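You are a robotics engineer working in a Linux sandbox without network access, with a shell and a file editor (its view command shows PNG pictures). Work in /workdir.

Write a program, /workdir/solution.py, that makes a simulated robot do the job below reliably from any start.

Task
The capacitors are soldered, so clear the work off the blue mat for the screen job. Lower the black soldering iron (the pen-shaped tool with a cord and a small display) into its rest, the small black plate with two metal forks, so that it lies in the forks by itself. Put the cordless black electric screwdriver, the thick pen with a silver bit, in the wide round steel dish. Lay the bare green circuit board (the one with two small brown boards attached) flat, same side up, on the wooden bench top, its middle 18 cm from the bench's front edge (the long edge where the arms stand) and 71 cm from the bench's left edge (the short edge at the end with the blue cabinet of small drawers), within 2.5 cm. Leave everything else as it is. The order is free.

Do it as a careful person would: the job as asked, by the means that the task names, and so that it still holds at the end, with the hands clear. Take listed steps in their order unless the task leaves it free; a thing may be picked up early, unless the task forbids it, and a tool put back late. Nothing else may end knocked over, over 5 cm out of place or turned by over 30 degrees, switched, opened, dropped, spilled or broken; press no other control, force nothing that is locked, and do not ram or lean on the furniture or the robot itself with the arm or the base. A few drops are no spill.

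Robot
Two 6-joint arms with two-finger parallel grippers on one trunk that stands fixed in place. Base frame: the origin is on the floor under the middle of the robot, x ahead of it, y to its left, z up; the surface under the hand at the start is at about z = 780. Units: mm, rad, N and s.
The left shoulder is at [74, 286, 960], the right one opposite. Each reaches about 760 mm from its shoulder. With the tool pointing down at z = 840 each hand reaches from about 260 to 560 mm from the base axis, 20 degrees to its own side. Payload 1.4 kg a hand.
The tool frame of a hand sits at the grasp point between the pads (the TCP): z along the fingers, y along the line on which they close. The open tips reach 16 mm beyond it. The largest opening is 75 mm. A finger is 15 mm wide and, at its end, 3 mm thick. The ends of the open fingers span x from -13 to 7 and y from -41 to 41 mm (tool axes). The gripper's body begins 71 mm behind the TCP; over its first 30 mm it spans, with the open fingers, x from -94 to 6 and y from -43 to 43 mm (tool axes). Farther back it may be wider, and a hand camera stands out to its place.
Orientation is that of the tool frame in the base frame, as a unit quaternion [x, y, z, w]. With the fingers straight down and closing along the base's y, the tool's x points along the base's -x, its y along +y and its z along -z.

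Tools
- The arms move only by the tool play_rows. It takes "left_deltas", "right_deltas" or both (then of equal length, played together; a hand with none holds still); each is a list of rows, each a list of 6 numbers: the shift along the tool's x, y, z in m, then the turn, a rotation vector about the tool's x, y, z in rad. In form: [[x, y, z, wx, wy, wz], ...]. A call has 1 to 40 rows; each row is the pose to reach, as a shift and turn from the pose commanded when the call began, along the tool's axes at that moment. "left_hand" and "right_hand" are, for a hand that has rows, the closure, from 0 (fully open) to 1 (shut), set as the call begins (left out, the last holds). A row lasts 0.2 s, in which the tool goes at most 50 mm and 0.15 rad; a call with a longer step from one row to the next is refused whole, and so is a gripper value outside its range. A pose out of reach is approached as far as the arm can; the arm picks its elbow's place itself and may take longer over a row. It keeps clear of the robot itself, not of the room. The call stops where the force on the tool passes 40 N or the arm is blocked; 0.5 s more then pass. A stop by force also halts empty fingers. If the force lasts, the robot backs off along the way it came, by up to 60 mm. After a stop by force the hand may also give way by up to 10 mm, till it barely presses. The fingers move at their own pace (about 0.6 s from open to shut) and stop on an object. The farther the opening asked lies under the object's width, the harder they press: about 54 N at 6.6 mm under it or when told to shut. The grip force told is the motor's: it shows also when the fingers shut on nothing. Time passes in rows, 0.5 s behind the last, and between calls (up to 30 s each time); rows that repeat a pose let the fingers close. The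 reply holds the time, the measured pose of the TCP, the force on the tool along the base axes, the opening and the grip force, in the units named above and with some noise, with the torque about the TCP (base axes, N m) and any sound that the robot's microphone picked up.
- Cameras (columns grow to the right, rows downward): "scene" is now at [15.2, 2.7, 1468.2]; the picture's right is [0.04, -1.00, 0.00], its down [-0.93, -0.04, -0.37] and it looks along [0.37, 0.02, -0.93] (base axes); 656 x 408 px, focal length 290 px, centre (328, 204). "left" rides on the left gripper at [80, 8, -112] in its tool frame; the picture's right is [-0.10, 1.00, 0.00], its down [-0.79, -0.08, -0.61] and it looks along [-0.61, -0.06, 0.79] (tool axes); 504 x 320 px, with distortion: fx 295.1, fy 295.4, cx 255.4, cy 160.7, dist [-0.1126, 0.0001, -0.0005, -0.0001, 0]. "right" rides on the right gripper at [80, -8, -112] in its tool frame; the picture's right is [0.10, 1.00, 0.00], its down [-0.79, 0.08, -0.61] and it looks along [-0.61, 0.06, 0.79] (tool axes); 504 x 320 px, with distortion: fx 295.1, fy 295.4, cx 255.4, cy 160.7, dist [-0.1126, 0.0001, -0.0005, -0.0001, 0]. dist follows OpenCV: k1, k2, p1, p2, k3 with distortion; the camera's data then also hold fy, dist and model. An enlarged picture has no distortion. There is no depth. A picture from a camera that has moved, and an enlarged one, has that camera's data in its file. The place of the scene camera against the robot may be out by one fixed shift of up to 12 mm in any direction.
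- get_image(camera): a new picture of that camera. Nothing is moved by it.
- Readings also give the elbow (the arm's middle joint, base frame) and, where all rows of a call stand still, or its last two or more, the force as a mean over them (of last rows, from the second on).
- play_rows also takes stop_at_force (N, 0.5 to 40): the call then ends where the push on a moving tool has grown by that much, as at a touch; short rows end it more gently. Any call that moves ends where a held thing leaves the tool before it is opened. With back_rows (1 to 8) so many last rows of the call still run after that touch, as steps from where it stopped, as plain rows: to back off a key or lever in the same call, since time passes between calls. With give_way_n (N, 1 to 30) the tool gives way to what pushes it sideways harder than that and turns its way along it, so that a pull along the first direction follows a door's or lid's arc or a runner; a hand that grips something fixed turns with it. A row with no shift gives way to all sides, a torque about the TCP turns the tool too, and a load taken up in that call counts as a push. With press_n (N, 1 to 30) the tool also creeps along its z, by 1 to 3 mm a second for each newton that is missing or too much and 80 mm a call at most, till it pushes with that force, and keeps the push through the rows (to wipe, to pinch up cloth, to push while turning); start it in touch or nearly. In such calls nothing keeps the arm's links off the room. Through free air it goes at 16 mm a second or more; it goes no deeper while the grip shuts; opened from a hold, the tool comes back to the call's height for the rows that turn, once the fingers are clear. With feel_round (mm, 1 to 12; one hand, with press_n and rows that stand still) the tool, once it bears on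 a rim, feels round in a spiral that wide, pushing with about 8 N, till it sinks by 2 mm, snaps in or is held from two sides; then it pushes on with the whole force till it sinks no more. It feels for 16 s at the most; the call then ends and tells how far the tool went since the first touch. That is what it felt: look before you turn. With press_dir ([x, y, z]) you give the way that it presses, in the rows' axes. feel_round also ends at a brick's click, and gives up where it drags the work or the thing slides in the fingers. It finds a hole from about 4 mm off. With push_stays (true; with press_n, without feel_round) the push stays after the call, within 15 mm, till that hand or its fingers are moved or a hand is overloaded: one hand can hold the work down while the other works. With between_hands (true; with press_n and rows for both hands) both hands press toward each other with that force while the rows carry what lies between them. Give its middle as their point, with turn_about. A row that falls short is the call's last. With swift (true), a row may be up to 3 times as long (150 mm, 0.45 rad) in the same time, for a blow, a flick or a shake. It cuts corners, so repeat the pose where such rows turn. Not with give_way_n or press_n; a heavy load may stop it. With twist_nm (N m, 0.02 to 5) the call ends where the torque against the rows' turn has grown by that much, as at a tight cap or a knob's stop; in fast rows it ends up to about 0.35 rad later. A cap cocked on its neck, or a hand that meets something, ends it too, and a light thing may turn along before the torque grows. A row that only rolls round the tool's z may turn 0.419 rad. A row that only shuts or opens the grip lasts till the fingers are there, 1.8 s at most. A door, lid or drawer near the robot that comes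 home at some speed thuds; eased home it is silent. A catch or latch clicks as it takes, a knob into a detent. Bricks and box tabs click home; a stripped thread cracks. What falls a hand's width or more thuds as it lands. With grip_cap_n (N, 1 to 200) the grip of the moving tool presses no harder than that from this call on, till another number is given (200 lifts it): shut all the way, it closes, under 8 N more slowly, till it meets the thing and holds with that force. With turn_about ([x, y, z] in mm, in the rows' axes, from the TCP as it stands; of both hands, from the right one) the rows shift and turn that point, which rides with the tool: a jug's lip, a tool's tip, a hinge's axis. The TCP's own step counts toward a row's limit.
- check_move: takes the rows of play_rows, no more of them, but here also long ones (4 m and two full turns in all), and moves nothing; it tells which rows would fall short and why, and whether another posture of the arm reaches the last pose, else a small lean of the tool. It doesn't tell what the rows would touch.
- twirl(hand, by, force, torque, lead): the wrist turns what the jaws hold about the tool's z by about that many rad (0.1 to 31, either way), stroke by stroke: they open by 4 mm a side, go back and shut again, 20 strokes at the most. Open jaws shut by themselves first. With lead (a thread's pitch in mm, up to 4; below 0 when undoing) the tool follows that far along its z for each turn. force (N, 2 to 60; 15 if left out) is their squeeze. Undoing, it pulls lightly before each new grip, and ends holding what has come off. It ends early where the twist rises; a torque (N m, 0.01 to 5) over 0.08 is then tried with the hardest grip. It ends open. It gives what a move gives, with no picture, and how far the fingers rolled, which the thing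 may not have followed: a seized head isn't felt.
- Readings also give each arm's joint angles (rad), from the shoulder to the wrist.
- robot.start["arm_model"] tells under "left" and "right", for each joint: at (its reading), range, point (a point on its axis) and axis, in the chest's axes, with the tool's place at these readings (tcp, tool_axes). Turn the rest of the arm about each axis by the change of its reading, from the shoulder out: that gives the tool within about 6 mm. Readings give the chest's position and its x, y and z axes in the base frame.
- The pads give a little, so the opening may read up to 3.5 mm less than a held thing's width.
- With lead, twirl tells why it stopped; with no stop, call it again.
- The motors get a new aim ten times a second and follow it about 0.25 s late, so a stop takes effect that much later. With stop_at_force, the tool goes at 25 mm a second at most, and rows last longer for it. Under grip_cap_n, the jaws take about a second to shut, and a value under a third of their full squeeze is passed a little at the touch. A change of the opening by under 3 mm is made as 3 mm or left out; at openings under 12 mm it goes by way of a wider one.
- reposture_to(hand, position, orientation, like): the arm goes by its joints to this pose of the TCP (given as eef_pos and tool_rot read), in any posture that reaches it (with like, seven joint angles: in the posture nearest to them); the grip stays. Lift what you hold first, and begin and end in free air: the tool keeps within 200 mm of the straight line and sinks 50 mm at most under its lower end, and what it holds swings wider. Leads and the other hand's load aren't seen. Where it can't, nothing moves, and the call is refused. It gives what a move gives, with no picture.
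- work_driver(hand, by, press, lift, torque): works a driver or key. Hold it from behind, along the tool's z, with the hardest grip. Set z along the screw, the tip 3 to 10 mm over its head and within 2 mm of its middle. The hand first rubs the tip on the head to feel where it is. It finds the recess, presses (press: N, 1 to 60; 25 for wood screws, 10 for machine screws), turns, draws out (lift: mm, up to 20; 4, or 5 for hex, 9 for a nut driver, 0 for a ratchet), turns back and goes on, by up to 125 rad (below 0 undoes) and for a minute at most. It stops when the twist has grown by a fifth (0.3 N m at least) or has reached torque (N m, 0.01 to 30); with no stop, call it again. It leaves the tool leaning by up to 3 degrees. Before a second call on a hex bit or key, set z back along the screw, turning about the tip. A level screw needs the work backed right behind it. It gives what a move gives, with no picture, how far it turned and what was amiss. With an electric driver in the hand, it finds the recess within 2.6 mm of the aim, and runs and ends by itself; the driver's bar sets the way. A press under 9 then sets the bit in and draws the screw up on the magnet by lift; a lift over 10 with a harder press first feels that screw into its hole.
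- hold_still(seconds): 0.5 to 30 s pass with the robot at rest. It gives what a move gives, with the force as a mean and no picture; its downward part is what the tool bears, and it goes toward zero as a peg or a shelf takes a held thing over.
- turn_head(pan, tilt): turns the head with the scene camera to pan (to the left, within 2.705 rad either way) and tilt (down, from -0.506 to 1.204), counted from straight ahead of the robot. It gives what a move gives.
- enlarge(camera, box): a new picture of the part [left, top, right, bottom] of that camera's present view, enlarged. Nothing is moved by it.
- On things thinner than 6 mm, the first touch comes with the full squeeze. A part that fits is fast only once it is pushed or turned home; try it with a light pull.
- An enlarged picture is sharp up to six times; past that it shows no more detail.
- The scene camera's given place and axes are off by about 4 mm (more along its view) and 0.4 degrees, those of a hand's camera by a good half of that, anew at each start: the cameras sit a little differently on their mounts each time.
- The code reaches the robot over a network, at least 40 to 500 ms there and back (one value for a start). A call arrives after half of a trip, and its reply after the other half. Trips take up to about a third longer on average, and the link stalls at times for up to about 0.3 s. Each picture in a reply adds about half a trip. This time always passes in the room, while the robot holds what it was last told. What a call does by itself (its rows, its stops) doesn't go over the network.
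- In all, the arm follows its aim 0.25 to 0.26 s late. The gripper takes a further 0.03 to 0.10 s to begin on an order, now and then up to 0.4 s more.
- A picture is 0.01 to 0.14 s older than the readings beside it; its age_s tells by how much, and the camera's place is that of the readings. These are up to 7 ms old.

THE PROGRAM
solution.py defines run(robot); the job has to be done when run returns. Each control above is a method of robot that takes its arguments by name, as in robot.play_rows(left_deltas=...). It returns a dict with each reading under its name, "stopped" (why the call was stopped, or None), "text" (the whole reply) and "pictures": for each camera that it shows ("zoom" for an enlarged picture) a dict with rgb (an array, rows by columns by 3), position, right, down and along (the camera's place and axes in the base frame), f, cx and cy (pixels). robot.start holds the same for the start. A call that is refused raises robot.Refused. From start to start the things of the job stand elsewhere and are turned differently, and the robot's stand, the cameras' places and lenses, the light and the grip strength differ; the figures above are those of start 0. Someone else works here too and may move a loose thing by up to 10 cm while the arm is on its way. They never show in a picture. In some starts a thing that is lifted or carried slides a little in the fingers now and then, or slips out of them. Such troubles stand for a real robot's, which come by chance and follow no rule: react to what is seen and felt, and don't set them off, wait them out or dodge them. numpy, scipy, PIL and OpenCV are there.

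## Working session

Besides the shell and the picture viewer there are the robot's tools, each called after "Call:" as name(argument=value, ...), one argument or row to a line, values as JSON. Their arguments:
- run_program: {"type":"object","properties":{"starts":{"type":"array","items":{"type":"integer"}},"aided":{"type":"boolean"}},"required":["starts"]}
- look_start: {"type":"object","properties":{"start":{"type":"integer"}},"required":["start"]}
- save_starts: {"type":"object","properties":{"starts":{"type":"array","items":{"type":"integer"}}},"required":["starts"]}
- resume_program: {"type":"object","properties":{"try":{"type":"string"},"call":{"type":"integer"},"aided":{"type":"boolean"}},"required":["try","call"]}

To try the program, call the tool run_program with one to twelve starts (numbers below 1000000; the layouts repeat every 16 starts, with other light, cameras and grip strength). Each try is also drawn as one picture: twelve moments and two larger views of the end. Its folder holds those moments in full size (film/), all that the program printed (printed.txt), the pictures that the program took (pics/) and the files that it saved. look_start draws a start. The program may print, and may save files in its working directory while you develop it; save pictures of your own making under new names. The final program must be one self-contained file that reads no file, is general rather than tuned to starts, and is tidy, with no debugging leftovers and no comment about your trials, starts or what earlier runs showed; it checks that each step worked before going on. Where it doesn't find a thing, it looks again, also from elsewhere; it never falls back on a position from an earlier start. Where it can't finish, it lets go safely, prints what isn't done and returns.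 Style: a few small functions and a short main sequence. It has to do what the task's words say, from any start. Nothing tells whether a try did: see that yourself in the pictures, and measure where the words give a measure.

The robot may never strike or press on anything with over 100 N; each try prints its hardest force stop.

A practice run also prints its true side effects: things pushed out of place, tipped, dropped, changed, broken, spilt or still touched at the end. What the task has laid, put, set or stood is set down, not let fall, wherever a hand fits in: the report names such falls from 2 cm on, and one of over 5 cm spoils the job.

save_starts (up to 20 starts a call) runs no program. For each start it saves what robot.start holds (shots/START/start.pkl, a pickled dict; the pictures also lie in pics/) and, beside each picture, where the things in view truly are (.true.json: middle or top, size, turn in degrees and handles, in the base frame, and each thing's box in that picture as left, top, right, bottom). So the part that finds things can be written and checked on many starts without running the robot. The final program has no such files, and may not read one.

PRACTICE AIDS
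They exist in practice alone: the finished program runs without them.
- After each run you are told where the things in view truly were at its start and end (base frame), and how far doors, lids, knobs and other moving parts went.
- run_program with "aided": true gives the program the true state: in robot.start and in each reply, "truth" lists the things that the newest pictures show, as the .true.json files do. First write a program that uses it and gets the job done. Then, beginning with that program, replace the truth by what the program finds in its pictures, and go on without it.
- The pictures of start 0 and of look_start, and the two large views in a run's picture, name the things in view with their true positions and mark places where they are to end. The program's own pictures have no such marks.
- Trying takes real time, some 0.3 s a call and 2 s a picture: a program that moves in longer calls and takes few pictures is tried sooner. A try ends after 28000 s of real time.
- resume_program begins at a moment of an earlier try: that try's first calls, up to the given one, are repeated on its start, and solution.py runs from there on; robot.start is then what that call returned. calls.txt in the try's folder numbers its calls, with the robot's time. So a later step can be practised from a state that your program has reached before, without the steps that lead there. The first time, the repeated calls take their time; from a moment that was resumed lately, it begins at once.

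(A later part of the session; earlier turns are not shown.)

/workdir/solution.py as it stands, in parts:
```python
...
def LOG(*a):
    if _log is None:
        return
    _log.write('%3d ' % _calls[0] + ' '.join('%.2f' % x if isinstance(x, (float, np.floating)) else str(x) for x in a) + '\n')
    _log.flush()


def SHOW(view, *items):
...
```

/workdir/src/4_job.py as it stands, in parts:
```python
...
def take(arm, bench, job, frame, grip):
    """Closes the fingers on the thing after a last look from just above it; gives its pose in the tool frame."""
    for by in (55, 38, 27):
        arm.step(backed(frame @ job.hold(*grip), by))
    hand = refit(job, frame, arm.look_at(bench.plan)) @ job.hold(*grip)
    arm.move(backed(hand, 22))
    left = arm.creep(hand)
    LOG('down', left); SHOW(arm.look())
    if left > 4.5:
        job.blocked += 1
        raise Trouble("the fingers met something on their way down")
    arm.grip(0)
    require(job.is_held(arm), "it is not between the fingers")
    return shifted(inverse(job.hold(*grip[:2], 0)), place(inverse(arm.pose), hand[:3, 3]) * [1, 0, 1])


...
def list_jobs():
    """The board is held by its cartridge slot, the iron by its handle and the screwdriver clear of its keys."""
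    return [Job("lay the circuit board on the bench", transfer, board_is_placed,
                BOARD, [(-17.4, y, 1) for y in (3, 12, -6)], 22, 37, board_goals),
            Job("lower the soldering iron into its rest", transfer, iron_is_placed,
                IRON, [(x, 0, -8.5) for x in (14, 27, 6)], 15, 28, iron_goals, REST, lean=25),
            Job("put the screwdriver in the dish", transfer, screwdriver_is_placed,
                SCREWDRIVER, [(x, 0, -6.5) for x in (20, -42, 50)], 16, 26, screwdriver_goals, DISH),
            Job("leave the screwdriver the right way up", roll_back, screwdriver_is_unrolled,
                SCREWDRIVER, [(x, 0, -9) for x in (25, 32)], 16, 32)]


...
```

```bash
cd /workdir && cp -r src src_v8 && python3 - <<'E'
p='src/4_job.py'
t=open(p).read()
assert t.count('16, 26, screwdriver_goals')==1 and t.count('if left > 4.5:')==1
t=t.replace('16, 26, screwdriver_goals','16, 25, screwdriver_goals').replace('if left > 4.5:','if left > 5:')
open(p,'w').write(t)
E
python3 dev/final.py && cat src/1_see.py
```

```text
1105 lines; longest 120
"""Clears the blue mat: iron into its rest, screwdriver into the dish, circuit board onto the bench.

The scene camera's pictures are laid out as a plan of the bench.  Things are found by fitting their
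outlines to pictures, and a hand learns where it truly is by matching its own picture to the plan.
Lengths are in mm, angles in degrees, poses are 4 x 4 matrices in the base frame.
"""
import contextlib
import itertools

import cv2
import numpy as np
from scipy.ndimage import gaussian_filter1d
from scipy.spatial.transform import Rotation

TOP = 780.0                        # height of the bench top
FROM_FRONT, FROM_LEFT = 180.0, 710.0
WORK_AREA = (150, 850), (-480, 520)
WOOD = np.array([195.0, 162.0, 120.0])    # pictures are balanced so that the bench has this colour


class Trouble(Exception):
    """A step did not work; the message tells why."""


def require(condition, otherwise):
    if not condition:
        raise Trouble(otherwise)


# ---------------------------------------------------------------- poses

def pose(xyz=(0, 0, 0), yaw=0.0, pitch=0.0, roll=0.0):
    return rigid(Rotation.from_euler("ZYX", [yaw, pitch, roll], degrees=True).as_matrix(), xyz)


def rigid(axes, xyz):
    result = np.eye(4)
    result[:3, :3], result[:3, 3] = axes, xyz
    return result


def place(frame, points):
    return np.asarray(points, float) @ frame[:3, :3].T + frame[:3, 3]


def shifted(frame, shift):
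    return pose(shift) @ frame


def twisted(frame, twist):
    """The frame, shifted by twist[:3] and turned about its origin by twist[3:] (rad, base axes)."""
    return rigid(Rotation.from_rotvec(twist[3:]).as_matrix() @ frame[:3, :3], frame[:3, 3] + twist[:3])


def twist_to(frame, goal):
    turn = Rotation.from_matrix(goal[:3, :3] @ frame[:3, :3].T).as_rotvec()
    return np.r_[goal[:3, 3] - frame[:3, 3], turn]


def yaw_of(frame):
    return np.degrees(np.arctan2(frame[1, 0], frame[0, 0]))


def unit(vectors):
    return vectors / np.linalg.norm(vectors, axis=-1, keepdims=True)


inverse, norm = np.linalg.inv, np.linalg.norm


# ---------------------------------------------------------------- pictures

def camera_pose(picture):
    axes = np.array([picture["right"], picture["down"], picture["along"]]).T
    return rigid(Rotation.from_matrix(axes).as_matrix(), picture["position"])


def white_balance(picture):
    """The gains that give the bench its usual colour in this camera."""
    rgb = cv2.GaussianBlur(picture["rgb"], (0, 0), 2).reshape(-1, 3).astype(float)
    r, g, b = rgb.T
    return WOOD / np.median(rgb[(r - b > 0.17 * r) & (r - b < 0.6 * r) & (r > 0.97 * g) & (r > 70)], axis=0)


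class View:
    """A picture with the pose of its camera; `hidden` marks the pixels that the hand covers."""

    def __init__(self, picture, gains, camera):
        self.rgb = (picture["rgb"] * gains).astype(np.float32)
        self.hidden = np.zeros(self.rgb.shape[:2], np.uint8)
        self.camera = camera
        self.focal = np.array([picture["f"], picture.get("fy", picture["f"])])
        self.centre = np.array([picture["cx"], picture["cy"]]) - 0.5
        self.bend = picture["dist"][0] if "dist" in picture else 0.0

    def pixels(self, points):
        local = place(inverse(self.camera), points)
        flat = local[..., :2] / np.maximum(local[..., 2:], 1e-3)
        square = np.minimum((flat ** 2).sum(-1, keepdims=True), 2.5)
        return flat * (1 + self.bend * square) * self.focal + self.centre

    def hide(self, corners):
        """Marks the pixels that a convex body with these corners covers."""
        cv2.fillConvexPoly(self.hidden, cv2.convexHull(self.pixels(corners).round().astype(np.int32)), 1)

    def colours(self, pixels, blur=0.0):
        """The colours at a grid of pixels, and which of these are in view."""
        at = pixels.clip(-9, 9999).astype(np.float32)
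        rgb = cv2.GaussianBlur(self.rgb, (0, 0), blur) if blur else self.rgb
        seen = cv2.remap(self.hidden, at, None, cv2.INTER_NEAREST, borderValue=1) == 0
        return cv2.remap(rgb, at, None, cv2.INTER_LINEAR, borderMode=cv2.BORDER_REPLICATE), seen


def grid(xs, ys, step, z):
    x, y = np.meshgrid(np.arange(*xs, step), np.arange(*ys, step), indexing="ij")
    return np.dstack([x, y, np.full(x.shape, z)])


def from_above(views, points, blur=0.0):
    """The views laid onto a level grid of points, and which of the points any of them shows."""
    plan, known = np.zeros(points.shape, np.float32), np.zeros(points.shape[:2], bool)
    for view in views:
        rgb, seen = view.colours(view.pixels(points), blur)
        plan[seen] = rgb[seen]
        known |= seen
    return plan, known


DARK, GREY, TOOL, BLUE, GREEN = range(5)


def blueness(rgb):
    return (rgb[..., 2] - rgb[..., 0]) / (rgb[..., 2] + rgb[..., 0] + 10)


def cues(rgb):
    """How dark, colourless, both of these, blue and green each colour is; a clear edge is a step of one."""
    r, g, b = np.moveaxis(rgb, -1, 0)
    hue = blueness(rgb)
    dark = np.clip(np.log(190 / (rgb.max(-1) + 8)) / 1.2, 0, 1.5)
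    grey = np.clip(np.minimum((0.85 - hue) / 0.7, (hue + 0.23) / 0.2), 0, 1)
    green = np.clip((g - np.maximum(r, b)) / (0.4 * g + 10), -0.5, 0.5)
    return np.stack([dark, grey, 0.7 * dark + 0.5 * grey, np.clip((b - r) / 170, 0, 1), green], -1)


def is_wood(rgb):
    r, g, b = np.moveaxis(rgb, -1, 0)
    return (r - b > 0.17 * r) & (r - b < 0.62 * r) & (r > g) & (r > 45)


def is_mat(rgb):
    r, g, b = np.moveaxis(rgb, -1, 0)
    return (b - r > 0.5 * b) & (b > 75) & (b > g)


def is_black(rgb):
    return (np.abs(blueness(rgb)) < 0.13) & (rgb.max(-1) < 130)


def is_teal(rgb):
    return np.abs(blueness(rgb) - 0.28) < 0.14


def is_steel(rgb):
    return (np.abs(blueness(rgb) - 0.06) < 0.2) & (rgb.max(-1) > 100)


# ---------------------------------------------------------------- outlines of things

def edge(cue, *corners, radius=0.0, rise=0.0, spacing=3.0):
    """Probes along a line whose outside lies to the right, seen from above.

    The outline shows `radius` beside the line of a round piece, and `rise` above or below the
    line of an upright face, at its top from behind and at its foot from the front.
    """
    probes = []
    for start, end in zip(np.array(corners[:-1], float), np.array(corners[1:], float)):
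        count = max(2, int(norm(end - start) / spacing))
        probes += [[*(start + (end - start) * (i + 0.5) / count), *unit(end - start), radius, rise, cue]
                   for i in range(count)]
    return probes


def rod(cue, start, end, radius):
    return edge(cue, (start, 0, 0), (end, 0, 0), (start, 0, 0), radius=radius)


def rod_end(cue, x, radius, facing):
    return edge(cue, (x, -facing * radius / 2, 0), (x, facing * radius / 2, 0), rise=0.9 * radius, spacing=1.2)


def plate(cue, length, width, z, rise, spacing):
    corners = [(x * length / 2, y * width / 2, z) for x, y in ((-1, -1), (1, -1), (1, 1), (-1, 1))]
    return [edge(cue, corners[i - 1], corners[i], rise=rise, spacing=spacing) for i in range(4)]


def disc(cue, centre, radius, sides):
    angles = np.linspace(0, 2 * np.pi, sides + 1)
    return edge(cue, *(centre + radius * np.c_[np.cos(angles), np.sin(angles), 0 * angles]))


class Shape:
    """A thing's outline in parts, `enough` of which has to show; `height` is that of its origin at rest.

    `paint` lists stretches along a rod, each with its radius and a test of its colour.
    """

    def __init__(self, name, height, parts, turns=360, enough=0.6, paint=()):
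        self.name, self.height, self.turns, self.enough = name, height, turns, enough
        self.paint = [(grid((start, end), (-wide, wide + 1), 1.0, 0.0), test) for start, end, wide, test in paint]
        probes = np.vstack(parts)
        self.points, self.tangent, self.radius, self.rise = probes[:, :3], probes[:, 3:6], probes[:, 6:7], probes[:, 7]
        self.outward = np.cross(self.tangent, [0, 0, 1])
        self.cue = probes[:, 8].astype(int)
        self.parts = np.split(np.arange(len(probes)), np.cumsum([len(part) for part in parts])[:-1])

    def outline(self, frame, view):
        """The points at which the view should show the probes."""
        sight = self.points - place(inverse(frame), view.camera[:3, 3])
        points = self.points + self.radius * unit(np.cross(sight, self.tangent))
        points[:, 2] += self.rise * np.sign((self.outward * sight).sum(1))
        return place(frame, points)


IRON = Shape("soldering iron", TOP + 9, [
    rod(GREY, -93, -50, 2.7) + rod(GREY, -48, -32, 2.1),
    rod(TOOL, -17, 35, 7.4) + rod_end(DARK, -19, 7, -1),
    rod(TOOL, 35, 87, 7.7)],
    enough=0.45, paint=[(-40, -21, 1, is_steel), (-17, -9, 3, is_black), (-9, 85, 5, is_black)])
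SCREWDRIVER = Shape("screwdriver", TOP + 9.5, [
    rod(GREY, -102, -92, 2) + rod(GREY, -90, -81, 4.7) + rod_end(DARK, -78.5, 7, -1),
    rod(TOOL, -76, -22, 7.8), rod(TOOL, -22, 34, 7.8),
    rod(TOOL, 34, 88, 7.8) + rod_end(TOOL, 90, 7, 1)],
    enough=0.4, paint=[(-98, -82, 1, is_steel), (-74, 86, 5, is_teal)])
ENDS = [(-80, 0, 0), (80, 0, 0)]   # near the front and the rear of either rod
KEYS_FROM_TOP = 62.0               # the angle round the screwdriver at which its keys lie as it rests
BOARD = Shape("circuit board", TOP + 7, [
    edge(GREEN, (-20, 42.3, 0), (-33.4, 42.3, 0), (-33.4, 32, 0)) + edge(GREEN, (-33.4, 10, 0), (-33.4, -15, 0))
    + edge(GREEN, (-3, -40, 0), (20, -40, 0))
    + edge(GREEN, (47, -19, 0), (47, -9, 0)) + edge(GREEN, (47, 6, 0), (47, 30, 0)),
    edge(DARK, (-28.3, 29, 3.5), (-28.3, -24, 3.5), rise=3.5) + edge(DARK, (-5.5, -6, 3.5), (-5.5, 10, 3.5), rise=3.5),
    disc(DARK, (18.5, 9.5, 0.3), 7.6, 8) + disc(DARK, (23, -19, 0.3), 7.4, 8)], enough=0.5)
REST = Shape("iron's rest", TOP, plate(TOOL, 99, 59, 3.5, 2, 4), turns=180)
IN_FORKS = 32.0                    # the height of the iron's axis over the bench as it lies in the rest
DISH = Shape("steel dish", TOP, [disc(GREY, (0, 0, 42), 74.5, 45)], turns=1)
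MAT = Shape("blue mat", TOP + 2, plate(BLUE, 304.5, 405, 0, 1, 8), turns=180)
FINGER = np.array([(60, -45, 6), (46, -13, 6), (44, -5, 6), (41.2, 15, 6),
                   (37.5, 15.8, 6), (37.5, 15.5, -4), (37.5, 5.7, -14.7), (37.5, -11, -27)])
FINGERS = Shape("fingers", 0, [edge(DARK, *FINGER, spacing=2), edge(DARK, *FINGER[::-1] * [-1, 1, 1], spacing=2)])
FINGERS_IN_TOOL = rigid([[0, 0, 1], [1, 0, 0], [0, 1, 0]], (0, 0, 0))

LEVEL = np.array([20, 20, 0.01, 0.01, 0.01, 10])     # slack of a fit: x, y, z, then turns about them
RAISED = np.array([20, 20, 15, 0.01, 10, 10])


def find_edges(shape, frame, view, reach):
    """For each probe the best step within reach: its pixel, normal in mm per pixel, strength and visibility."""
    points = shape.outline(frame, view)
    at = view.pixels(points)
    normal = unit((view.pixels(points + shape.tangent @ frame[:3, :3].T) - at)[:, ::-1] * [-1, 1] + 1e-9)
    scale = view.focal[0] / place(inverse(view.camera), points)[:, 2:].clip(10)
    steps = np.arange(-reach - 2, reach + 2.01, 0.25)
    line = at[:, None] + steps[:, None] * (normal * scale)[:, None]
    rgb, seen = view.colours(line)
    rows = np.arange(len(points))
    kernel = np.sin(np.linspace(-np.pi, np.pi, 17))
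    windows = np.lib.stride_tricks.sliding_window_view
    drop = windows(cues(rgb)[rows, :, shape.cue], 17, axis=1) @ (-2 * kernel / np.abs(kernel).sum())
    drop *= windows(seen, 17, axis=1).all(-1)
    best = (drop * (1 - 0.3 * (steps[8:-8] / reach) ** 2)).argmax(1)
    return line[rows, best + 8], normal / scale, drop[rows, best], seen[:, np.abs(steps) < 3].all(1)


def fit(shape, guess, views, slack, reach=8.0, helpers=()):
    """The pose near the guess that fits the views and helpers best, and the share of outline that the views show."""
    def posed(change):
        return guess @ twisted(np.eye(4), np.r_[change[:3], np.radians(change[3:])])

    def misses(change):
        return np.array([((view.pixels(shape.outline(posed(change), view)) - at) * normal).sum(1)
                         for view, at, normal in zip([*views, *helpers], pixels, normals)])

    change = np.zeros(6)
    for span in (reach, reach / 2 + 1, 2.5):
        found = [find_edges(shape, posed(change), view, span) for view in [*views, *helpers]]
        pixels, normals, drops, seen = map(np.array, zip(*found))
        for _ in range(4):
            miss = misses(change).ravel()
            effect = np.array([(misses(change + nudge).ravel() - miss) / 0.01 for nudge in 0.01 * np.eye(6)])
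            weighted = effect * (seen * np.clip(drops / 0.4 - 0.25, 0, 1)).ravel() / (1 + (4 * miss / span) ** 2)
            stiffness = weighted @ effect.T + np.diag(slack ** -2.0)
            change -= np.linalg.solve(stiffness, weighted @ miss + change / slack ** 2)
    good = (seen & (drops > 0.18) & (np.abs(misses(change)) < 1.6))[:len(views)].any(0)
    seen = seen[:len(views)].any(0)
    shares = [good[part].sum() / seen[part].sum() for part in shape.parts if seen[part].mean() > 0.3] or [0.0]
    return posed(change), (min(shares) + np.mean(shares)) / 2 * min(seen.mean() / 0.35, 1)


def paint_match(shape, frame, views):
    """How well the colours agree with the shape's paint, from 0 to 1; they tell the two rods and their ends apart."""
    match = 1.0
    for stretch, has_colour in shape.paint:
        rgb, seen = from_above(views, place(frame, stretch), 0.7)
        match = min(match, has_colour(rgb[seen]).mean() / 0.6 if seen.any() else 0.5)
    return match


def strongest(fits):
    return max(fits, key=lambda found: found[1], default=(None, 0))


def best_fit(shape, guesses, views, slack=LEVEL, reach=8.0):
    """The best of the fits from these guesses, and how well its outline and colours agree."""
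    fits = [fit(shape, guess, views, slack, reach) for guess in guesses]
    return strongest((frame, share * paint_match(shape, frame, views)) for frame, share in fits)


def candidates(shape, views, step=2.0, count=4):
    """The level poses at which the shape's outline and paint show most strongly."""
    def sweep(layer, spots, weights):
        """For each place of the turned shape, the weighted sum of the layer over these of its spots."""
        cells = np.round(place(pose(yaw=yaw), spots)[:, :2] / step).astype(int)
        half = np.abs(cells).max(0)
        stencil = np.zeros(2 * half + 1, np.float32)
        np.add.at(stencil, tuple((cells + half).T), weights)
        return cv2.filter2D(layer, -1, stencil, borderType=cv2.BORDER_REPLICATE)

    points = grid(*WORK_AREA, step, shape.height + shape.points[:, 2].mean())
    plan, known = from_above(views, points, 1.0)
    layers = cv2.split(cv2.GaussianBlur(cues(plan) * known[..., None], (0, 0), 0.7))
    painted = [(np.float32(has_colour(plan) & known), stretch.mean(1)) for stretch, has_colour in shape.paint]
    sides = np.vstack([shape.points + shape.outward * (shape.radius + out) for out in (-2.5, 3)])
    best, best_yaw = np.full(known.shape, -np.inf), np.zeros(known.shape)
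    for yaw in range(0, shape.turns, 3):
        score = sum(sweep(layers[cue], sides, np.kron([1, -1], shape.cue == cue)) for cue in np.unique(shape.cue))
        for layer, spots in painted:
            score *= 0.3 + np.minimum(sweep(layer, spots, 1 / len(spots)), 0.7)
        best_yaw[score > best] = yaw
        best = np.maximum(best, score)
    peaks = np.argwhere((best == cv2.dilate(best, np.ones((9, 9)))) & known)
    peaks = sorted(map(tuple, peaks), key=lambda peak: -best[peak])[:count]
    return [pose([*points[peak][:2], shape.height], best_yaw[peak]) for peak in peaks]


def propped(frame, camera, heights):
    """The pose of a rod that looks like the given one from the camera, with its front and rear at these heights."""
    ends = place(frame, ENDS)
    front, rear = ends + (camera[:3, 3] - ends) * ((heights - ends[:, 2]) / (camera[2, 3] - ends[:, 2]))[:, None]
    x, y, z = unit(rear - front)
    return pose((front + rear) / 2, np.degrees(np.arctan2(y, x)), -np.degrees(np.arcsin(z)))


def bluest(guesses, views, count=4):
    """Those of the guesses that best cover the screwdriver's bluish body."""
    body = grid((-76, 89), (-6, 7), 4, 0).reshape(-1, 3)
    rgb, _ = from_above(views, np.array([place(guess, body) for guess in guesses]), 0.7)
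    return [guesses[index] for index in np.argsort(-np.clip(blueness(rgb), 0, 0.15).mean(1))[:count]]


def roll_of(frame, views):
    """By how much the screwdriver has rolled, from where its grey keys show; 90 if they have rolled out of sight."""
    along, rolls = np.arange(-70, 62, 0.5), np.arange(-180, 180, 5)
    around = np.radians(rolls + KEYS_FROM_TOP)
    normals = np.c_[0 * around, -np.sin(around), np.cos(around)] @ frame[:3, :3].T
    hue = blueness(from_above(views, place(frame, along[:, None, None] * [1, 0, 0]) + 7.8 * normals)[0])
    facing = np.clip(3 * normals @ unit(views[0].camera[:3, 3] - frame[:3, 3]) - 0.6, 0, 1)
    greyer = np.median(hue, axis=0) - hue[(-23 < along) & (along < 1)].mean(0)
    greyer = gaussian_filter1d(greyer * facing, 2, mode="wrap")
    LOG('roll', rolls[greyer.argmax()], greyer.max() * 100)
    if greyer.max() > 0.04:
        return rolls[greyer.argmax()]
    return 90 if facing[rolls == 0].max() > 0.8 else 0
```

```bash
cd /workdir && cat src/2_plan.py
```

```text
# ---------------------------------------------------------------- the plan of the bench

def texture(rgb, seen):
    """The fine pattern of the bare bench and mat, freed of the lighting, and where it shows."""
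    def mean(values, width):
        return cv2.GaussianBlur(values * bare, (0, 0), width) / (cv2.GaussianBlur(bare, (0, 0), width) + 1e-3)

    smooth = cv2.GaussianBlur(rgb, (0, 0), 0.7)
    bare = ((is_wood(smooth) | is_mat(smooth)) & seen).astype(np.float32)
    bare = cv2.erode(cv2.morphologyEx(bare, cv2.MORPH_CLOSE, np.ones((3, 3))), np.ones((3, 3)))
    r, g, b = np.moveaxis(rgb, -1, 0)
    layers = []
    for layer, floor in ((np.log(g + b + 20), 0.015), ((b - r) / (b + r + 20), 0.05)):
        detail = mean(layer, 1) - mean(layer, 4)
        layers.append(detail / np.sqrt(mean(detail ** 2, 6) + floor ** 2) * bare)
    return np.dstack(layers), bare


class Plan:
    """The pattern of the bench from above, against which a hand's picture is matched."""

    def __init__(self, views):
        self.levels = {}
        for step in (4, 2, 1):
            points = grid(*WORK_AREA, step, TOP + 1.5)
            self.levels[step] = (points, *texture(*from_above(views, points, 0.4 * step)))

    def overlay(self, view, step):
        """The points of the plan near the camera, with pattern and mask from the plan and from the view."""
        points, pattern, bare = self.levels[step]
        height = view.camera[2, 3] - TOP
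        near = norm(points - view.camera[:3, 3], axis=-1) < 1.6 * height + 130
        window = tuple(slice(index.min(), index.max()) for index in np.nonzero(near))
        rgb, seen = view.colours(view.pixels(points[window]), max(0.3, 0.3 * step * view.focal[0] / (height + 30)))
        return points[window], pattern[window], bare[window], *texture(rgb, seen & near[window])

    def jump(self, view, reach=12):
        """Moves the view's camera to the best match among coarse shifts and turns."""
        start, matches = view.camera, []
        for yaw in (-4, 0, 4):
            view.camera = twisted(start, np.radians([0, 0, 0, 0, 0, yaw]))
            _, pattern, _, shown, _ = self.overlay(view, 4)
            padded = cv2.copyMakeBorder(pattern, *[reach] * 4, cv2.BORDER_CONSTANT)
            scores = cv2.matchTemplate(padded, shown, cv2.TM_CCORR)
            x, y = 4.0 * (np.array(np.unravel_index(scores.argmax(), scores.shape)) - reach)
            lean = 0.6 / (start[2, 3] - TOP)
            twist = np.array([0.4 * x, 0.4 * y, 0, lean * y, -lean * x, 0])
            matches.append((scores.max(), twisted(view.camera, twist)))
        view.camera = max(matches, key=lambda match: match[0])[1]

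    def slide(self, view, step):
        """Moves the view's camera one Gauss-Newton step toward the plan; gives the match from 0 to 1."""
        def mean(values):
            return cv2.GaussianBlur(values.sum(-1) * both, (0, 0), 8)

        points, pattern, bare, shown, shown_bare = self.overlay(view, step)
        both = bare * shown_bare
        match = mean(shown * pattern) / np.sqrt(mean(shown ** 2) * mean(pattern ** 2) + 0.003)
        use = cv2.erode(both, np.ones((3, 3))) > 0
        if use.sum() * step ** 2 < 3000:
            return 0.0
        rays = points[use] - view.camera[:3, 3]
        along_x, along_y = (slope[use] for slope in np.gradient((shown + pattern) / 2, step, axis=(0, 1)))
        slopes = np.stack([along_x, along_y, -(along_x * rays[:, :1] + along_y * rays[:, 1:2]) / rays[:, 2:]], -1)
        effect = np.concatenate([slopes, np.cross(rays[:, None], slopes)], -1).reshape(-1, 6)
        miss = (shown - pattern)[use]
        weighted = effect.T * (np.clip(match[use, None] + 0.2, 0.05, 1) ** 2 / (1 + miss ** 2)).ravel()
        damping = np.diag([0.05] * 3 + [1e3] * 3)
        view.camera = twisted(view.camera, 1.5 * np.linalg.solve(weighted @ effect + damping, weighted @ miss.ravel()))
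        return match[use].mean()

    def locate(self, view):
        """Corrects the pose of the view's camera, if the view matches the plan; tells whether it does."""
        start = view.camera
        for coarse in (False, True):
            if coarse:
                self.jump(view)
            match = [self.slide(view, step) for step in [4] * 7 + [2] * 5 + [1] * 3][-1]
            LOG('   match', match, coarse)
            if match > 0.35 and norm(view.camera[:3, 3] - start[:3, 3]) < 45:
                return True
            view.camera = start
        return False


def wood_edge(views, frame, length, reach):
    """The line, as two points, at which the wood ends along the frame's y axis."""
    plan, known = from_above(views, place(frame, grid((0, length), (0, reach), 2.0, 0.0)), 0.8)
    r, g, b = np.moveaxis(plan, -1, 0)
    wood = cv2.morphologyEx(((r - b > 0.15 * (r + b + 10)) & (r > g)).astype(np.uint8), cv2.MORPH_OPEN, np.ones((3, 3)))
    xs, ys = np.arange(0, length, 2.0), reach - 1 - 2.0 * wood[:, ::-1].argmax(1)
    beyond = (ys // 2 + 3).astype(int).clip(0, known.shape[1] - 1)
    inside = wood.any(1) & known[np.arange(len(xs)), beyond] & (ys < reach - 8)
    xs, ys = xs[inside], ys[inside]
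    lines = itertools.product(zip(xs, ys), np.arange(-0.2, 0.2, 0.01))
    on_line = max((np.abs(ys - y - slope * (xs - x)) < 3 for (x, y), slope in lines), key=np.sum, default=np.zeros(0))
    LOG('   edge', on_line.sum(), len(xs))
    require(on_line.sum() >= 50, "an edge of the bench is not in view")
    line = np.polyfit(xs[on_line], ys[on_line], 1)
    return place(frame, [(x, np.polyval(line, x), 0) for x in xs[on_line][[0, -1]]])[:, :2]


class Bench:
    """What the scene camera has seen: its views, the plan, the things and the board's place."""

    def __init__(self, robot):
        self.robot, self.gains = robot, white_balance(robot.start["pictures"]["scene"])
        self.mount, self.pans_left = np.eye(4), itertools.cycle((0.95, 0.75, 1.15))
        self.views, self.found, self.plan, self.spot = [], {}, None, None

    def zoom(self, pan, targets):
        """Turns the head and gives an enlarged view round each target."""
        self.robot.turn_head(pan=pan, tilt=1.0)
        whole = self.robot.get_image(camera="scene")["pictures"]["scene"]
        size = np.array(whole["rgb"].shape[1::-1])
        part = size / 3
        corners = np.clip(View(whole, 1, camera_pose(whole)).pixels(targets) - part / 2, 0, size - part)
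        boxes = np.c_[corners, corners + part].astype(int).tolist()
        pictures = [self.robot.enlarge(camera="scene", box=box)["pictures"]["zoom"] for box in boxes]
        return [View(picture, self.gains, camera_pose(picture) @ self.mount) for picture in pictures]

    def level(self):
        """Corrects the camera's height and tilt by the mat, which lies flat and is of known size."""
        mat, share = best_fit(MAT, candidates(MAT, self.views), self.views, np.array([20, 20, 20, 2, 2, 5]), 22)
        LOG('mat', mat[:3, 3], np.degrees(mat[2, :2]), share)
        if share > 0.6:
            given = self.views[0].camera
            true = pose((0, 0, MAT.height), yaw_of(mat)) @ inverse(mat) @ given
            true[:2, 3] = given[:2, 3]
            self.mount = inverse(given) @ true
            for view in self.views:
                view.camera = view.camera @ self.mount

    def survey(self):
        first = not self.views
        self.views = self.zoom(0.0, [(x, y, TOP) for x in (280, 600) for y in (210, -210)])
        if first:
            self.level()
        self.plan, self.found = Plan(self.views), {}

    def search(self, shape, views):
        """The thing's pose in the views, or None.  The iron shows poorly over its rest, so it is sought there first."""
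        if shape is IRON and self.find(REST) is not None:
            seats = [pose(yaw=turn) @ pose((along, 0, IN_FORKS)) for turn in (0, 180) for along in range(-44, -5, 7)]
            frame, share = best_fit(IRON, self.find(REST) @ np.array(seats), views)
            LOG('seated?', frame[:3, 3], yaw_of(frame), share)
            if share > 0.27:
                return frame
        frame, share = best_fit(shape, candidates(shape, views), views)
        LOG('find', shape.name, frame[:3, 3], yaw_of(frame), share)
        return frame if share > shape.enough else None

    def find(self, shape):
        """The thing's pose as of the last survey, or None."""
        if shape not in self.found:
            self.found[shape] = self.search(shape, self.views)
        return self.found[shape]

    def measure_spot(self):
        """Finds the board's place from the front and left edges; each call looks at the left one from another side."""
        front = wood_edge(self.views, pose((450, -400, TOP), 90), 800, 400)
        left = wood_edge(self.zoom(next(self.pans_left), [(480, 900, TOP)]), pose((200, 650, TOP)), 560, 450)
        leftward = unit(front[1] - front[0])
        axes = np.array([leftward[::-1] * [1, -1], leftward])
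        self.spot = np.array([axes[0] @ front[0] + FROM_FRONT, axes[1] @ left.mean(0) - FROM_LEFT]) @ axes
        LOG('spot', self.spot, front.ravel(), left.ravel())
```

```bash
cd /workdir && cp solution.py final_v2.py && grep -c "LOG\|SHOW\|truth" solution.py; python3 -c "import ast;ast.parse(open('solution.py').read())"
```

```text
0
```

Call:
run_program(
  starts=[2000,2001,2002,2003,2004,2005,2006,2007,2008,2009,2010,2011],
)

```text
start 2000: the program ran to its end; ended at 239 s after 155 calls; force stops 0; side effects: none; picture: runs/029_start2000/film.png
truly, at the start (base frame, mm): soldering iron middle [519.0, -99.0, 797.0], turned -89.0 degrees; soldering iron cradle top [410.0, -220.0, 806.0], turned -90.0 degrees; electric screwdriver middle [552.0, -124.0, 790.0], turned -135.0 degrees; steel parts dish middle [344.0, -48.0, 801.0], turned 120.0 degrees; green circuit board middle [560.0, 37.0, 789.0], turned -55.0 degrees; workbench front strip top [305.0, 0.0, 780.0], turned -90.0 degrees; soldering iron rest middle [410.0, -220.0, 802.0], turned -90.0 degrees; brown power board middle [491.0, 65.0, 792.0], turned to -0.0 degrees (shut -12.0, open 35.0); four-wire ribbon middle [508.0, 71.0, 788.0], turned to 0.0 degrees (shut -35.0, open 5.0); brown headphone board middle [520.0, 102.0, 786.0], turned to 0.0 degrees (shut -30.0, open 30.0); tester key middle [495.0, 266.0, 807.0], slid to -0.0 (shut 0.0, open 2.0); wire nippers middle [582.0, -155.0, 786.0], turned -90.0 degrees; nippers handle middle [598.0, -191.0, 788.0], turned to -0.0 degrees (shut 0.0, open 21.0); tester spring contact middle [476.0, 315.0, 790.0], slid to -0.0 (shut 0.0, open 2.0); volume wheel middle [591.0, 58.0, 790.0], turned to -0.0 degrees (shut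 0.0, open 240.0); parts tester middle [514.0, 290.0, 793.0], turned -90.0 degrees
truly, at the end (base frame, mm): soldering iron middle [411.0, -201.0, 812.0], turned -91.0 degrees; soldering iron cradle top [410.0, -220.0, 806.0], turned -90.0 degrees; electric screwdriver middle [363.0, -29.0, 820.0], turned -134.0 degrees; steel parts dish middle [344.0, -48.0, 801.0], turned 121.0 degrees; green circuit board middle [365.0, 141.0, 787.0], turned -55.0 degrees; workbench front strip top [305.0, 0.0, 780.0], turned -90.0 degrees; iron temperature key middle [411.0, -276.0, 817.0], slid to -0.0 (shut 0.0, open 1.0); solder wire dispenser middle [476.0, 444.0, 788.0], turned -87.0 degrees; case screw middle [487.0, -410.0, 782.0], turned -180.0 degrees; iron heat key middle [411.0, -225.0, 817.0], slid to -0.0 (shut 0.0, open 1.0); tweezers leg middle [463.0, 642.0, 783.0], turned to -0.0 degrees (shut 0.0, open 4.0); brown headphone board middle [329.0, 206.0, 784.0], turned to -1.3 degrees (shut -30.0, open 30.0); tweezers middle [468.0, 631.0, 783.0], turned -86.0 degrees; brown power board middle [296.0, 169.0, 790.0], turned to -0.1 degrees (shut -12.0, open 35.0); soldering iron rest middle [410.0, -220.0, 802.0], turned -90.0 degrees; four-wire ribbon middle [315.0, 176.0, 786.0], turned to -4.3 degrees (shut -35.0, open 5.0)
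truly, parts that move: brown power board turns from -12 (shut) to 35 (open) degrees: -0 at the start, -0.1 to -0 on the way, -0.1 at the end; four-wire ribbon turns from -35 (shut) to 5 (open) degrees: 0 at the start, -4.3 to 0 on the way, -4.3 at the end; brown headphone board turns from -30 (shut) to 30 (open) degrees: 0 at the start, -1.3 to 0 on the way, -1.3 at the end; tester key slides from 0 (shut) to 2 (open) mm: -0 at the start, -0 to -0 on the way, -0 at the end; nippers handle turns from 0 (shut) to 21 (open) degrees: -0 at the start, -0 to -0 on the way, -0 at the end; tester spring contact slides from 0 (shut) to 2 (open) mm: -0 at the start, -0 to -0 on the way, -0 at the end; volume wheel turns from 0 (shut) to 240 (open) degrees: -0 at the start, -0 to -0 on the way, 0 at the end; handheld battery drawer slides from 0 (shut) to 58 (open) mm: 0.1 at the start, 0.1 to 0.1 on the way, 0.1 at the end

start 2001: the program ran to its end; ended at 281 s after 147 calls; force stops 0; side effects: none; picture: runs/029_start2001/film.png
truly, at the start (base frame, mm): soldering iron middle [519.0, -50.0, 797.0], turned -89.0 degrees; soldering iron cradle top [410.0, -170.0, 806.0], turned -90.0 degrees; electric screwdriver middle [552.0, -74.0, 790.0], turned -135.0 degrees; steel parts dish middle [265.0, 17.0, 801.0], turned 162.0 degrees; green circuit board middle [560.0, 87.0, 789.0], turned -55.0 degrees; workbench front strip top [305.0, 50.0, 780.0], turned -90.0 degrees; soldering iron rest middle [410.0, -170.0, 802.0], turned -90.0 degrees; brown power board middle [491.0, 115.0, 792.0], turned to -0.0 degrees (shut -12.0, open 35.0); four-wire ribbon middle [508.0, 121.0, 788.0], turned to 0.0 degrees (shut -35.0, open 5.0); brown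 headphone board middle [520.0, 152.0, 786.0], turned to 0.0 degrees (shut -30.0, open 30.0); wire nippers middle [582.0, -105.0, 786.0], turned -90.0 degrees; nippers handle middle [598.0, -141.0, 788.0], turned to -0.0 degrees (shut 0.0, open 21.0); tester key middle [495.0, 316.0, 807.0], slid to -0.0 (shut 0.0, open 2.0); narrow sorting mat middle [610.0, -226.0, 782.0], turned -90.0 degrees; volume wheel middle [591.0, 108.0, 790.0], turned to -0.0 degrees (shut 0.0, open 240.0); tester spring contact middle [476.0, 365.0, 790.0], slid to -0.0 (shut 0.0, open 2.0)
truly, at the end (base frame, mm): soldering iron middle [410.0, -143.0, 812.0], turned -91.0 degrees; soldering iron cradle top [410.0, -170.0, 806.0], turned -90.0 degrees; electric screwdriver middle [287.0, 41.0, 822.0], turned -135.0 degrees; steel parts dish middle [265.0, 17.0, 801.0], turned 162.0 degrees; green circuit board middle [361.0, 190.0, 787.0], turned -55.0 degrees; old 10 F capacitor c9 middle [270.0, 243.0, 789.0], turned -49.0 degrees; old 100 F capacitor c10 middle [300.0, 249.0, 785.0], turned -85.0 degrees; old 100 F capacitor c11 middle [303.0, 242.0, 785.0], turned -85.0 degrees; brown headphone board middle [324.0, 255.0, 784.0], turned to 7.3 degrees (shut -30.0, open 30.0); old 100 F capacitor c8 middle [286.0, 224.0, 792.0], turned -49.0 degrees; brown power board middle [293.0, 218.0, 790.0], turned to -0.1 degrees (shut -12.0, open 35.0); four-wire ribbon middle [312.0, 224.0, 786.0], turned to -4.8 degrees (shut -35.0, open 5.0); old 33 F capacitor c7 middle [296.0, 212.0, 790.0], turned -49.0 degrees; solder wire dispenser middle [476.0, 494.0, 788.0], turned -87.0 degrees; old 10 F capacitor c4 middle [332.0, 169.0, 786.0], turned -55.0 degrees; volume wheel middle [393.0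, 212.0, 788.0], turned to 0.0 degrees (shut 0.0, open 240.0)
truly, parts that move: brown power board turns from -12 (shut) to 35 (open) degrees: -0 at the start, -0.1 to -0 on the way, -0.1 at the end; four-wire ribbon turns from -35 (shut) to 5 (open) degrees: 0 at the start, -4.8 to 0 on the way, -4.8 at the end; brown headphone board turns from -30 (shut) to 30 (open) degrees: 0 at the start, 0 to 7.3 on the way, 7.3 at the end; nippers handle turns from 0 (shut) to 21 (open) degrees: -0 at the start, -0 to -0 on the way, -0 at the end; tester key slides from 0 (shut) to 2 (open) mm: -0 at the start, -0 to -0 on the way, -0 at the end; volume wheel turns from 0 (shut) to 240 (open) degrees: -0 at the start, -0 to -0 on the way, 0 at the end; tester spring contact slides from 0 (shut) to 2 (open) mm: -0 at the start, -0 to -0 on the way, -0 at the end; handheld battery drawer slides from 0 (shut) to 58 (open) mm: 0.1 at the start, 0.1 to 0.1 on the way, 0.1 at the end

start 2002: the program ran to its end; ended at 243 s after 149 calls; force stops 0; side effects: none; picture: runs/029_start2002/film.png
truly, at the start (base frame, mm): soldering iron middle [519.0, -50.0, 797.0], turned -89.0 degrees; soldering iron cradle top [410.0, -170.0, 806.0], turned -90.0 degrees; electric screwdriver middle [552.0, -74.0, 790.0], turned -135.0 degrees; steel parts dish middle [259.0, -62.0, 801.0], turned 135.0 degrees; green circuit board middle [560.0, 87.0, 789.0], turned -55.0 degrees; workbench front strip top [305.0, 50.0, 780.0], turned -90.0 degrees; soldering iron rest middle [410.0, -170.0, 802.0], turned -90.0 degrees; brown power board middle [491.0, 115.0, 792.0], turned to -0.0 degrees (shut -12.0, open 35.0); four-wire ribbon middle [508.0, 121.0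, 788.0], turned to 0.0 degrees (shut -35.0, open 5.0); brown headphone board middle [520.0, 152.0, 786.0], turned to 0.0 degrees (shut -30.0, open 30.0); wire nippers middle [582.0, -105.0, 786.0], turned -90.0 degrees; tester key middle [495.0, 316.0, 807.0], slid to -0.0 (shut 0.0, open 2.0); nippers handle middle [598.0, -141.0, 788.0], turned to -0.0 degrees (shut 0.0, open 21.0); narrow sorting mat middle [610.0, -226.0, 782.0], turned -90.0 degrees; volume wheel middle [591.0, 108.0, 790.0], turned to -0.0 degrees (shut 0.0, open 240.0); tester spring contact middle [476.0, 365.0, 790.0], slid to -0.0 (shut 0.0, open 2.0)
truly, at the end (base frame, mm): soldering iron middle [411.0, -141.0, 812.0], turned -90.0 degrees; soldering iron cradle top [410.0, -170.0, 806.0], turned -90.0 degrees; electric screwdriver middle [279.0, -30.0, 822.0], turned -120.0 degrees; steel parts dish middle [259.0, -62.0, 801.0], turned 135.0 degrees; green circuit board middle [363.0, 185.0, 787.0], turned -55.0 degrees; workbench front strip top [305.0, 50.0, 780.0], turned -90.0 degrees; old 10 F capacitor c9 middle [271.0, 238.0, 789.0], turned -49.0 degrees; old 100 F capacitor c10 middle [299.0, 245.0, 785.0], turned -73.0 degrees; old 100 F capacitor c11 middle [301.0, 238.0, 785.0], turned -72.0 degrees; brown headphone board middle [324.0, 251.0, 784.0], turned to 2.1 degrees (shut -30.0, open 30.0); old 100 F capacitor c8 middle [287.0, 219.0, 792.0], turned -49.0 degrees; brown power board middle [294.0, 213.0, 790.0], turned to 0.1 degrees (shut -12.0, open 35.0); four-wire ribbon middle [312.0, 220.0, 786.0], turned to -1.8 degrees (shut -35.0, open 5.0); old 33 F capacitor c7 middle [297.0, 208.0, 790.0], turned -49.0 degrees; solder wire dispenser middle [476.0, 494.0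, 788.0], turned -87.0 degrees; tweezers leg middle [463.0, 692.0, 783.0], turned to -0.0 degrees (shut 0.0, open 4.0)
truly, parts that move: brown power board turns from -12 (shut) to 35 (open) degrees: -0 at the start, -0 to 0.1 on the way, 0.1 at the end; four-wire ribbon turns from -35 (shut) to 5 (open) degrees: 0 at the start, -1.8 to 0.1 on the way, -1.8 at the end; brown headphone board turns from -30 (shut) to 30 (open) degrees: 0 at the start, 0 to 2.5 on the way, 2.1 at the end; tester key slides from 0 (shut) to 2 (open) mm: -0 at the start, -0 to -0 on the way, -0 at the end; nippers handle turns from 0 (shut) to 21 (open) degrees: -0 at the start, -0 to -0 on the way, -0 at the end; volume wheel turns from 0 (shut) to 240 (open) degrees: -0 at the start, -0 to -0 on the way, 0 at the end; tester spring contact slides from 0 (shut) to 2 (open) mm: -0 at the start, -0 to -0 on the way, -0 at the end; handheld battery drawer slides from 0 (shut) to 58 (open) mm: 0.1 at the start, 0.1 to 0.1 on the way, 0.1 at the end

start 2003: the program ran to its end; ended at 272 s after 149 calls; force stops 0; side effects: none; picture: runs/029_start2003/film.png
truly, at the start (base frame, mm): soldering iron middle [519.0, -50.0, 797.0], turned -89.0 degrees; soldering iron cradle top [410.0, -170.0, 806.0], turned -90.0 degrees; electric screwdriver middle [552.0, -74.0, 790.0], turned -135.0 degrees; steel parts dish middle [323.0, -4.0, 801.0], turned -89.0 degrees; green circuit board middle [560.0, 87.0, 789.0], turned -55.0 degrees; workbench front strip top [305.0, 50.0, 780.0], turned -90.0 degrees; soldering iron rest middle [410.0, -170.0, 802.0], turned -90.0 degrees; brown power board middle [491.0, 115.0, 792.0], turned to -0.0 degrees (shut -12.0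, open 35.0); four-wire ribbon middle [508.0, 121.0, 788.0], turned to 0.0 degrees (shut -35.0, open 5.0); brown headphone board middle [520.0, 152.0, 786.0], turned to 0.0 degrees (shut -30.0, open 30.0); wire nippers middle [582.0, -105.0, 786.0], turned -90.0 degrees; nippers handle middle [598.0, -141.0, 788.0], turned to -0.0 degrees (shut 0.0, open 21.0); narrow sorting mat middle [610.0, -226.0, 782.0], turned -90.0 degrees; volume wheel middle [591.0, 108.0, 790.0], turned to -0.0 degrees (shut 0.0, open 240.0); tester spring contact middle [476.0, 365.0, 790.0], slid to -0.0 (shut 0.0, open 2.0); handheld battery drawer middle [540.0, -432.0, 788.0], slid to 0.1 (shut 0.0, open 58.0)
truly, at the end (base frame, mm): soldering iron middle [409.0, -143.0, 812.0], turned -90.0 degrees; soldering iron cradle top [410.0, -170.0, 806.0], turned -90.0 degrees; electric screwdriver middle [346.0, 21.0, 822.0], turned -134.0 degrees; steel parts dish middle [323.0, -4.0, 801.0], turned -89.0 degrees; green circuit board middle [366.0, 190.0, 787.0], turned -56.0 degrees; workbench front strip top [305.0, 50.0, 780.0], turned -90.0 degrees; old 10 F capacitor c9 middle [275.0, 244.0, 789.0], turned -50.0 degrees; old 100 F capacitor c10 middle [306.0, 250.0, 785.0], turned -85.0 degrees; old 100 F capacitor c11 middle [309.0, 243.0, 785.0], turned -86.0 degrees; brown headphone board middle [330.0, 256.0, 784.0], turned to 8.3 degrees (shut -30.0, open 30.0); old 100 F capacitor c8 middle [291.0, 225.0, 792.0], turned -50.0 degrees; brown power board middle [298.0, 218.0, 790.0], turned to 0.0 degrees (shut -12.0, open 35.0); four-wire ribbon middle [317.0, 225.0, 786.0], turned to -5.2 degrees (shut -35.0, open 5.0); old 33 F capacitor c7 middle [301.0, 213.0, 790.0],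 turned -50.0 degrees; solder wire dispenser middle [476.0, 494.0, 788.0], turned -87.0 degrees; tweezers leg middle [463.0, 692.0, 783.0], turned to -0.0 degrees (shut 0.0, open 4.0)
truly, parts that move: brown power board turns from -12 (shut) to 35 (open) degrees: -0 at the start, -0 to 0.1 on the way, 0 at the end; four-wire ribbon turns from -35 (shut) to 5 (open) degrees: 0 at the start, -5.2 to 0 on the way, -5.2 at the end; brown headphone board turns from -30 (shut) to 30 (open) degrees: 0 at the start, 0 to 8.3 on the way, 8.3 at the end; nippers handle turns from 0 (shut) to 21 (open) degrees: -0 at the start, -0 to -0 on the way, -0 at the end; volume wheel turns from 0 (shut) to 240 (open) degrees: -0 at the start, -0 to -0 on the way, 0 at the end; tester spring contact slides from 0 (shut) to 2 (open) mm: -0 at the start, -0 to -0 on the way, -0 at the end; handheld battery drawer slides from 0 (shut) to 58 (open) mm: 0.1 at the start, 0.1 to 0.1 on the way, 0.1 at the end; desoldering gun switch turns from -12 (shut) to 12 (open) degrees: -12 at the start, -12 to -12 on the way, -12 at the end

start 2004: the program ran to its end; ended at 759 s after 383 calls; force stops 0; side effects: none; picture: runs/029_start2004/film.png
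truly, at the start (base frame, mm): soldering iron middle [519.0, -50.0, 797.0], turned -89.0 degrees; soldering iron cradle top [410.0, -170.0, 806.0], turned -90.0 degrees; electric screwdriver middle [552.0, -74.0, 790.0], turned -135.0 degrees; steel parts dish middle [248.0, 18.0, 801.0], turned 108.0 degrees; green circuit board middle [560.0, 87.0, 789.0], turned -55.0 degrees; workbench front strip top [305.0, 50.0, 780.0], turned -90.0 degrees; soldering iron rest middle [410.0, -170.0, 802.0], turned -90.0 degrees; brown power board middle [491.0, 115.0, 792.0], turned to -0.0 degrees (shut -12.0, open 35.0); four-wire ribbon middle [508.0, 121.0, 788.0], turned to 0.0 degrees (shut -35.0, open 5.0); brown headphone board middle [520.0, 152.0, 786.0], turned to 0.0 degrees (shut -30.0, open 30.0); wire nippers middle [582.0, -105.0, 786.0], turned -90.0 degrees; nippers handle middle [598.0, -141.0, 788.0], turned to -0.0 degrees (shut 0.0, open 21.0); tester key middle [495.0, 316.0, 807.0], slid to -0.0 (shut 0.0, open 2.0); narrow sorting mat middle [610.0, -226.0, 782.0], turned -90.0 degrees; volume wheel middle [591.0, 108.0, 790.0], turned to -0.0 degrees (shut 0.0, open 240.0); tester spring contact middle [476.0, 365.0, 790.0], slid to -0.0 (shut 0.0, open 2.0)
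truly, at the end (base frame, mm): soldering iron middle [410.0, -144.0, 812.0], turned -90.0 degrees; soldering iron cradle top [410.0, -170.0, 806.0], turned -90.0 degrees; electric screwdriver middle [285.0, 30.0, 822.0], turned -134.0 degrees; steel parts dish middle [249.0, 18.0, 801.0], turned 109.0 degrees; green circuit board middle [364.0, 193.0, 787.0], turned -54.0 degrees; workbench front strip top [305.0, 50.0, 780.0], turned -90.0 degrees; old 10 F capacitor c9 middle [272.0, 245.0, 789.0], turned -50.0 degrees; old 100 F capacitor c10 middle [303.0, 249.0, 785.0], turned -79.0 degrees; brown headphone board middle [326.0, 258.0, 784.0], turned to 16.2 degrees (shut -30.0, open 30.0); old 100 F capacitor c11 middle [307.0, 243.0, 785.0], turned -78.0 degrees; old 100 F capacitor c8 middle [289.0, 226.0, 792.0], turned -50.0 degrees; brown power board middle [295.0, 220.0, 790.0], turned to -1.5 degrees (shut -12.0, open 35.0); four-wire ribbon middle [315.0, 227.0, 786.0], turned to -7.3 degrees (shut -35.0, open 5.0); old 33 F capacitor c7 middle [298.0, 215.0, 790.0], turned -50.0 degrees; solder wire dispenser middle [476.0, 494.0, 788.0], turned -87.0 degrees; tweezers leg middle [463.0, 692.0, 783.0], turned to -0.0 degrees (shut 0.0, open 4.0)
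truly, parts that move: brown power board turns from -12 (shut) to 35 (open) degrees: -0 at the start, -1.5 to 0.2 on the way, -1.5 at the end; four-wire ribbon turns from -35 (shut) to 5 (open) degrees: 0 at the start, -7.3 to 0.7 on the way, -7.3 at the end; brown headphone board turns from -30 (shut) to 30 (open) degrees: 0 at the start, 0 to 16.2 on the way, 16.2 at the end; nippers handle turns from 0 (shut) to 21 (open) degrees: -0 at the start, -0 to -0 on the way, -0 at the end; tester key slides from 0 (shut) to 2 (open) mm: -0 at the start, -0 to -0 on the way, -0 at the end; volume wheel turns from 0 (shut) to 240 (open) degrees: -0 at the start, -0 to -0 on the way, 0 at the end; tester spring contact slides from 0 (shut) to 2 (open) mm: -0 at the start, -0 to -0 on the way, -0 at the end; handheld battery drawer slides from 0 (shut) to 58 (open) mm: 0.1 at the start, 0.1 to 0.1 on the way, 0.1 at the end
Could not put the screwdriver in the dish yet: the move was stopped (stopped in row 6 (right hand): the held thing left the tool; the commanded pose is now the measured one).
Could not leave the screwdriver the right way up yet: it is not where it was seen.
Could not leave the screwdriver the right way up yet: it is not where it was seen.

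start 2005: the program ran to its end; ended at 272 s after 147 calls; force stops 0; side effects: none; picture: runs/029_start2005/film.png
truly, at the start (base frame, mm): soldering iron middle [519.0, 0.0, 797.0], turned -89.0 degrees; soldering iron cradle top [410.0, -120.0, 806.0], turned -90.0 degrees; electric screwdriver middle [552.0, -24.0, 790.0], turned -135.0 degrees; steel parts dish middle [314.0, 65.0, 801.0], turned 174.0 degrees; green circuit board middle [560.0, 137.0, 789.0], turned -55.0 degrees; workbench front strip top [305.0, 100.0, 780.0], turned -90.0 degrees; soldering iron rest middle [410.0, -120.0, 802.0], turned -90.0 degrees; brown power board middle [491.0, 165.0, 792.0], turned to -0.0 degrees (shut -12.0, open 35.0); brown headphone board middle [520.0, 202.0, 786.0], turned to 0.0 degrees (shut -30.0, open 30.0); wire nippers middle [582.0, -55.0, 786.0], turned -90.0 degrees; nippers handle middle [598.0, -91.0, 788.0], turned to -0.0 degrees (shut 0.0, open 21.0); volume wheel middle [591.0, 158.0, 790.0], turned to -0.0 degrees (shut 0.0, open 240.0); tester key middle [495.0, 366.0, 807.0], slid to -0.0 (shut 0.0, open 2.0); narrow sorting mat middle [610.0, -176.0, 782.0], turned -90.0 degrees; large silicone mat middle [622.0, 104.0, 783.0], turned -90.0 degrees
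truly, at the end (base frame, mm): soldering iron middle [412.0, -97.0, 812.0], turned -90.0 degrees; soldering iron cradle top [410.0, -120.0, 806.0], turned -90.0 degrees; electric screwdriver middle [335.0, 88.0, 821.0], turned -135.0 degrees; steel parts dish middle [314.0, 65.0, 801.0], turned 174.0 degrees; green circuit board middle [363.0, 251.0, 787.0], turned -56.0 degrees; workbench front strip top [305.0, 100.0, 780.0], turned -90.0 degrees; old 10 F capacitor c9 middle [273.0, 306.0, 789.0], turned -50.0 degrees; old 100 F capacitor c10 middle [310.0, 310.0, 785.0], turned -83.0 degrees; old 100 F capacitor c8 middle [289.0, 287.0, 792.0], turned -50.0 degrees; old 100 F capacitor c11 middle [313.0, 303.0, 785.0], turned -87.0 degrees; brown power board middle [295.0, 280.0, 790.0], turned to -0.1 degrees (shut -12.0, open 35.0); brown headphone board middle [334.0, 317.0, 784.0], turned to 20.6 degrees (shut -30.0, open 30.0); old 33 F capacitor c7 middle [299.0, 275.0, 790.0], turned -50.0 degrees; four-wire ribbon middle [319.0, 287.0, 786.0], turned to -14.2 degrees (shut -35.0, open 5.0); old 10 F capacitor c4 middle [334.0, 231.0, 786.0], turned -56.0 degrees; old 10 F capacitor c3 middle [337.0, 224.0, 787.0], turned -56.0 degrees
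truly, parts that move: brown power board turns from -12 (shut) to 35 (open) degrees: -0 at the start, -0.1 to -0 on the way, -0.1 at the end; brown headphone board turns from -30 (shut) to 30 (open) degrees: 0 at the start, 0 to 20.6 on the way, 20.6 at the end; nippers handle turns from 0 (shut) to 21 (open) degrees: -0 at the start, -0 to -0 on the way, -0 at the end; volume wheel turns from 0 (shut) to 240 (open) degrees: -0 at the start, -0 to -0 on the way, 0 at the end; tester key slides from 0 (shut) to 2 (open) mm: -0 at the start, -0 to -0 on the way, -0 at the end; handheld battery drawer slides from 0 (shut) to 58 (open) mm: 0.1 at the start, 0.1 to 0.1 on the way, 0.1 at the end; tester spring contact slides from 0 (shut) to 2 (open) mm: -0 at the start, -0 to -0 on the way, -0 at the end; desoldering gun switch turns from -12 (shut) to 12 (open) degrees: -12 at the start, -12 to -12 on the way, -12 at the end

start 2006: the program ran to its end; ended at 241 s after 143 calls; force stops 0; side effects: none; picture: runs/029_start2006/film.png
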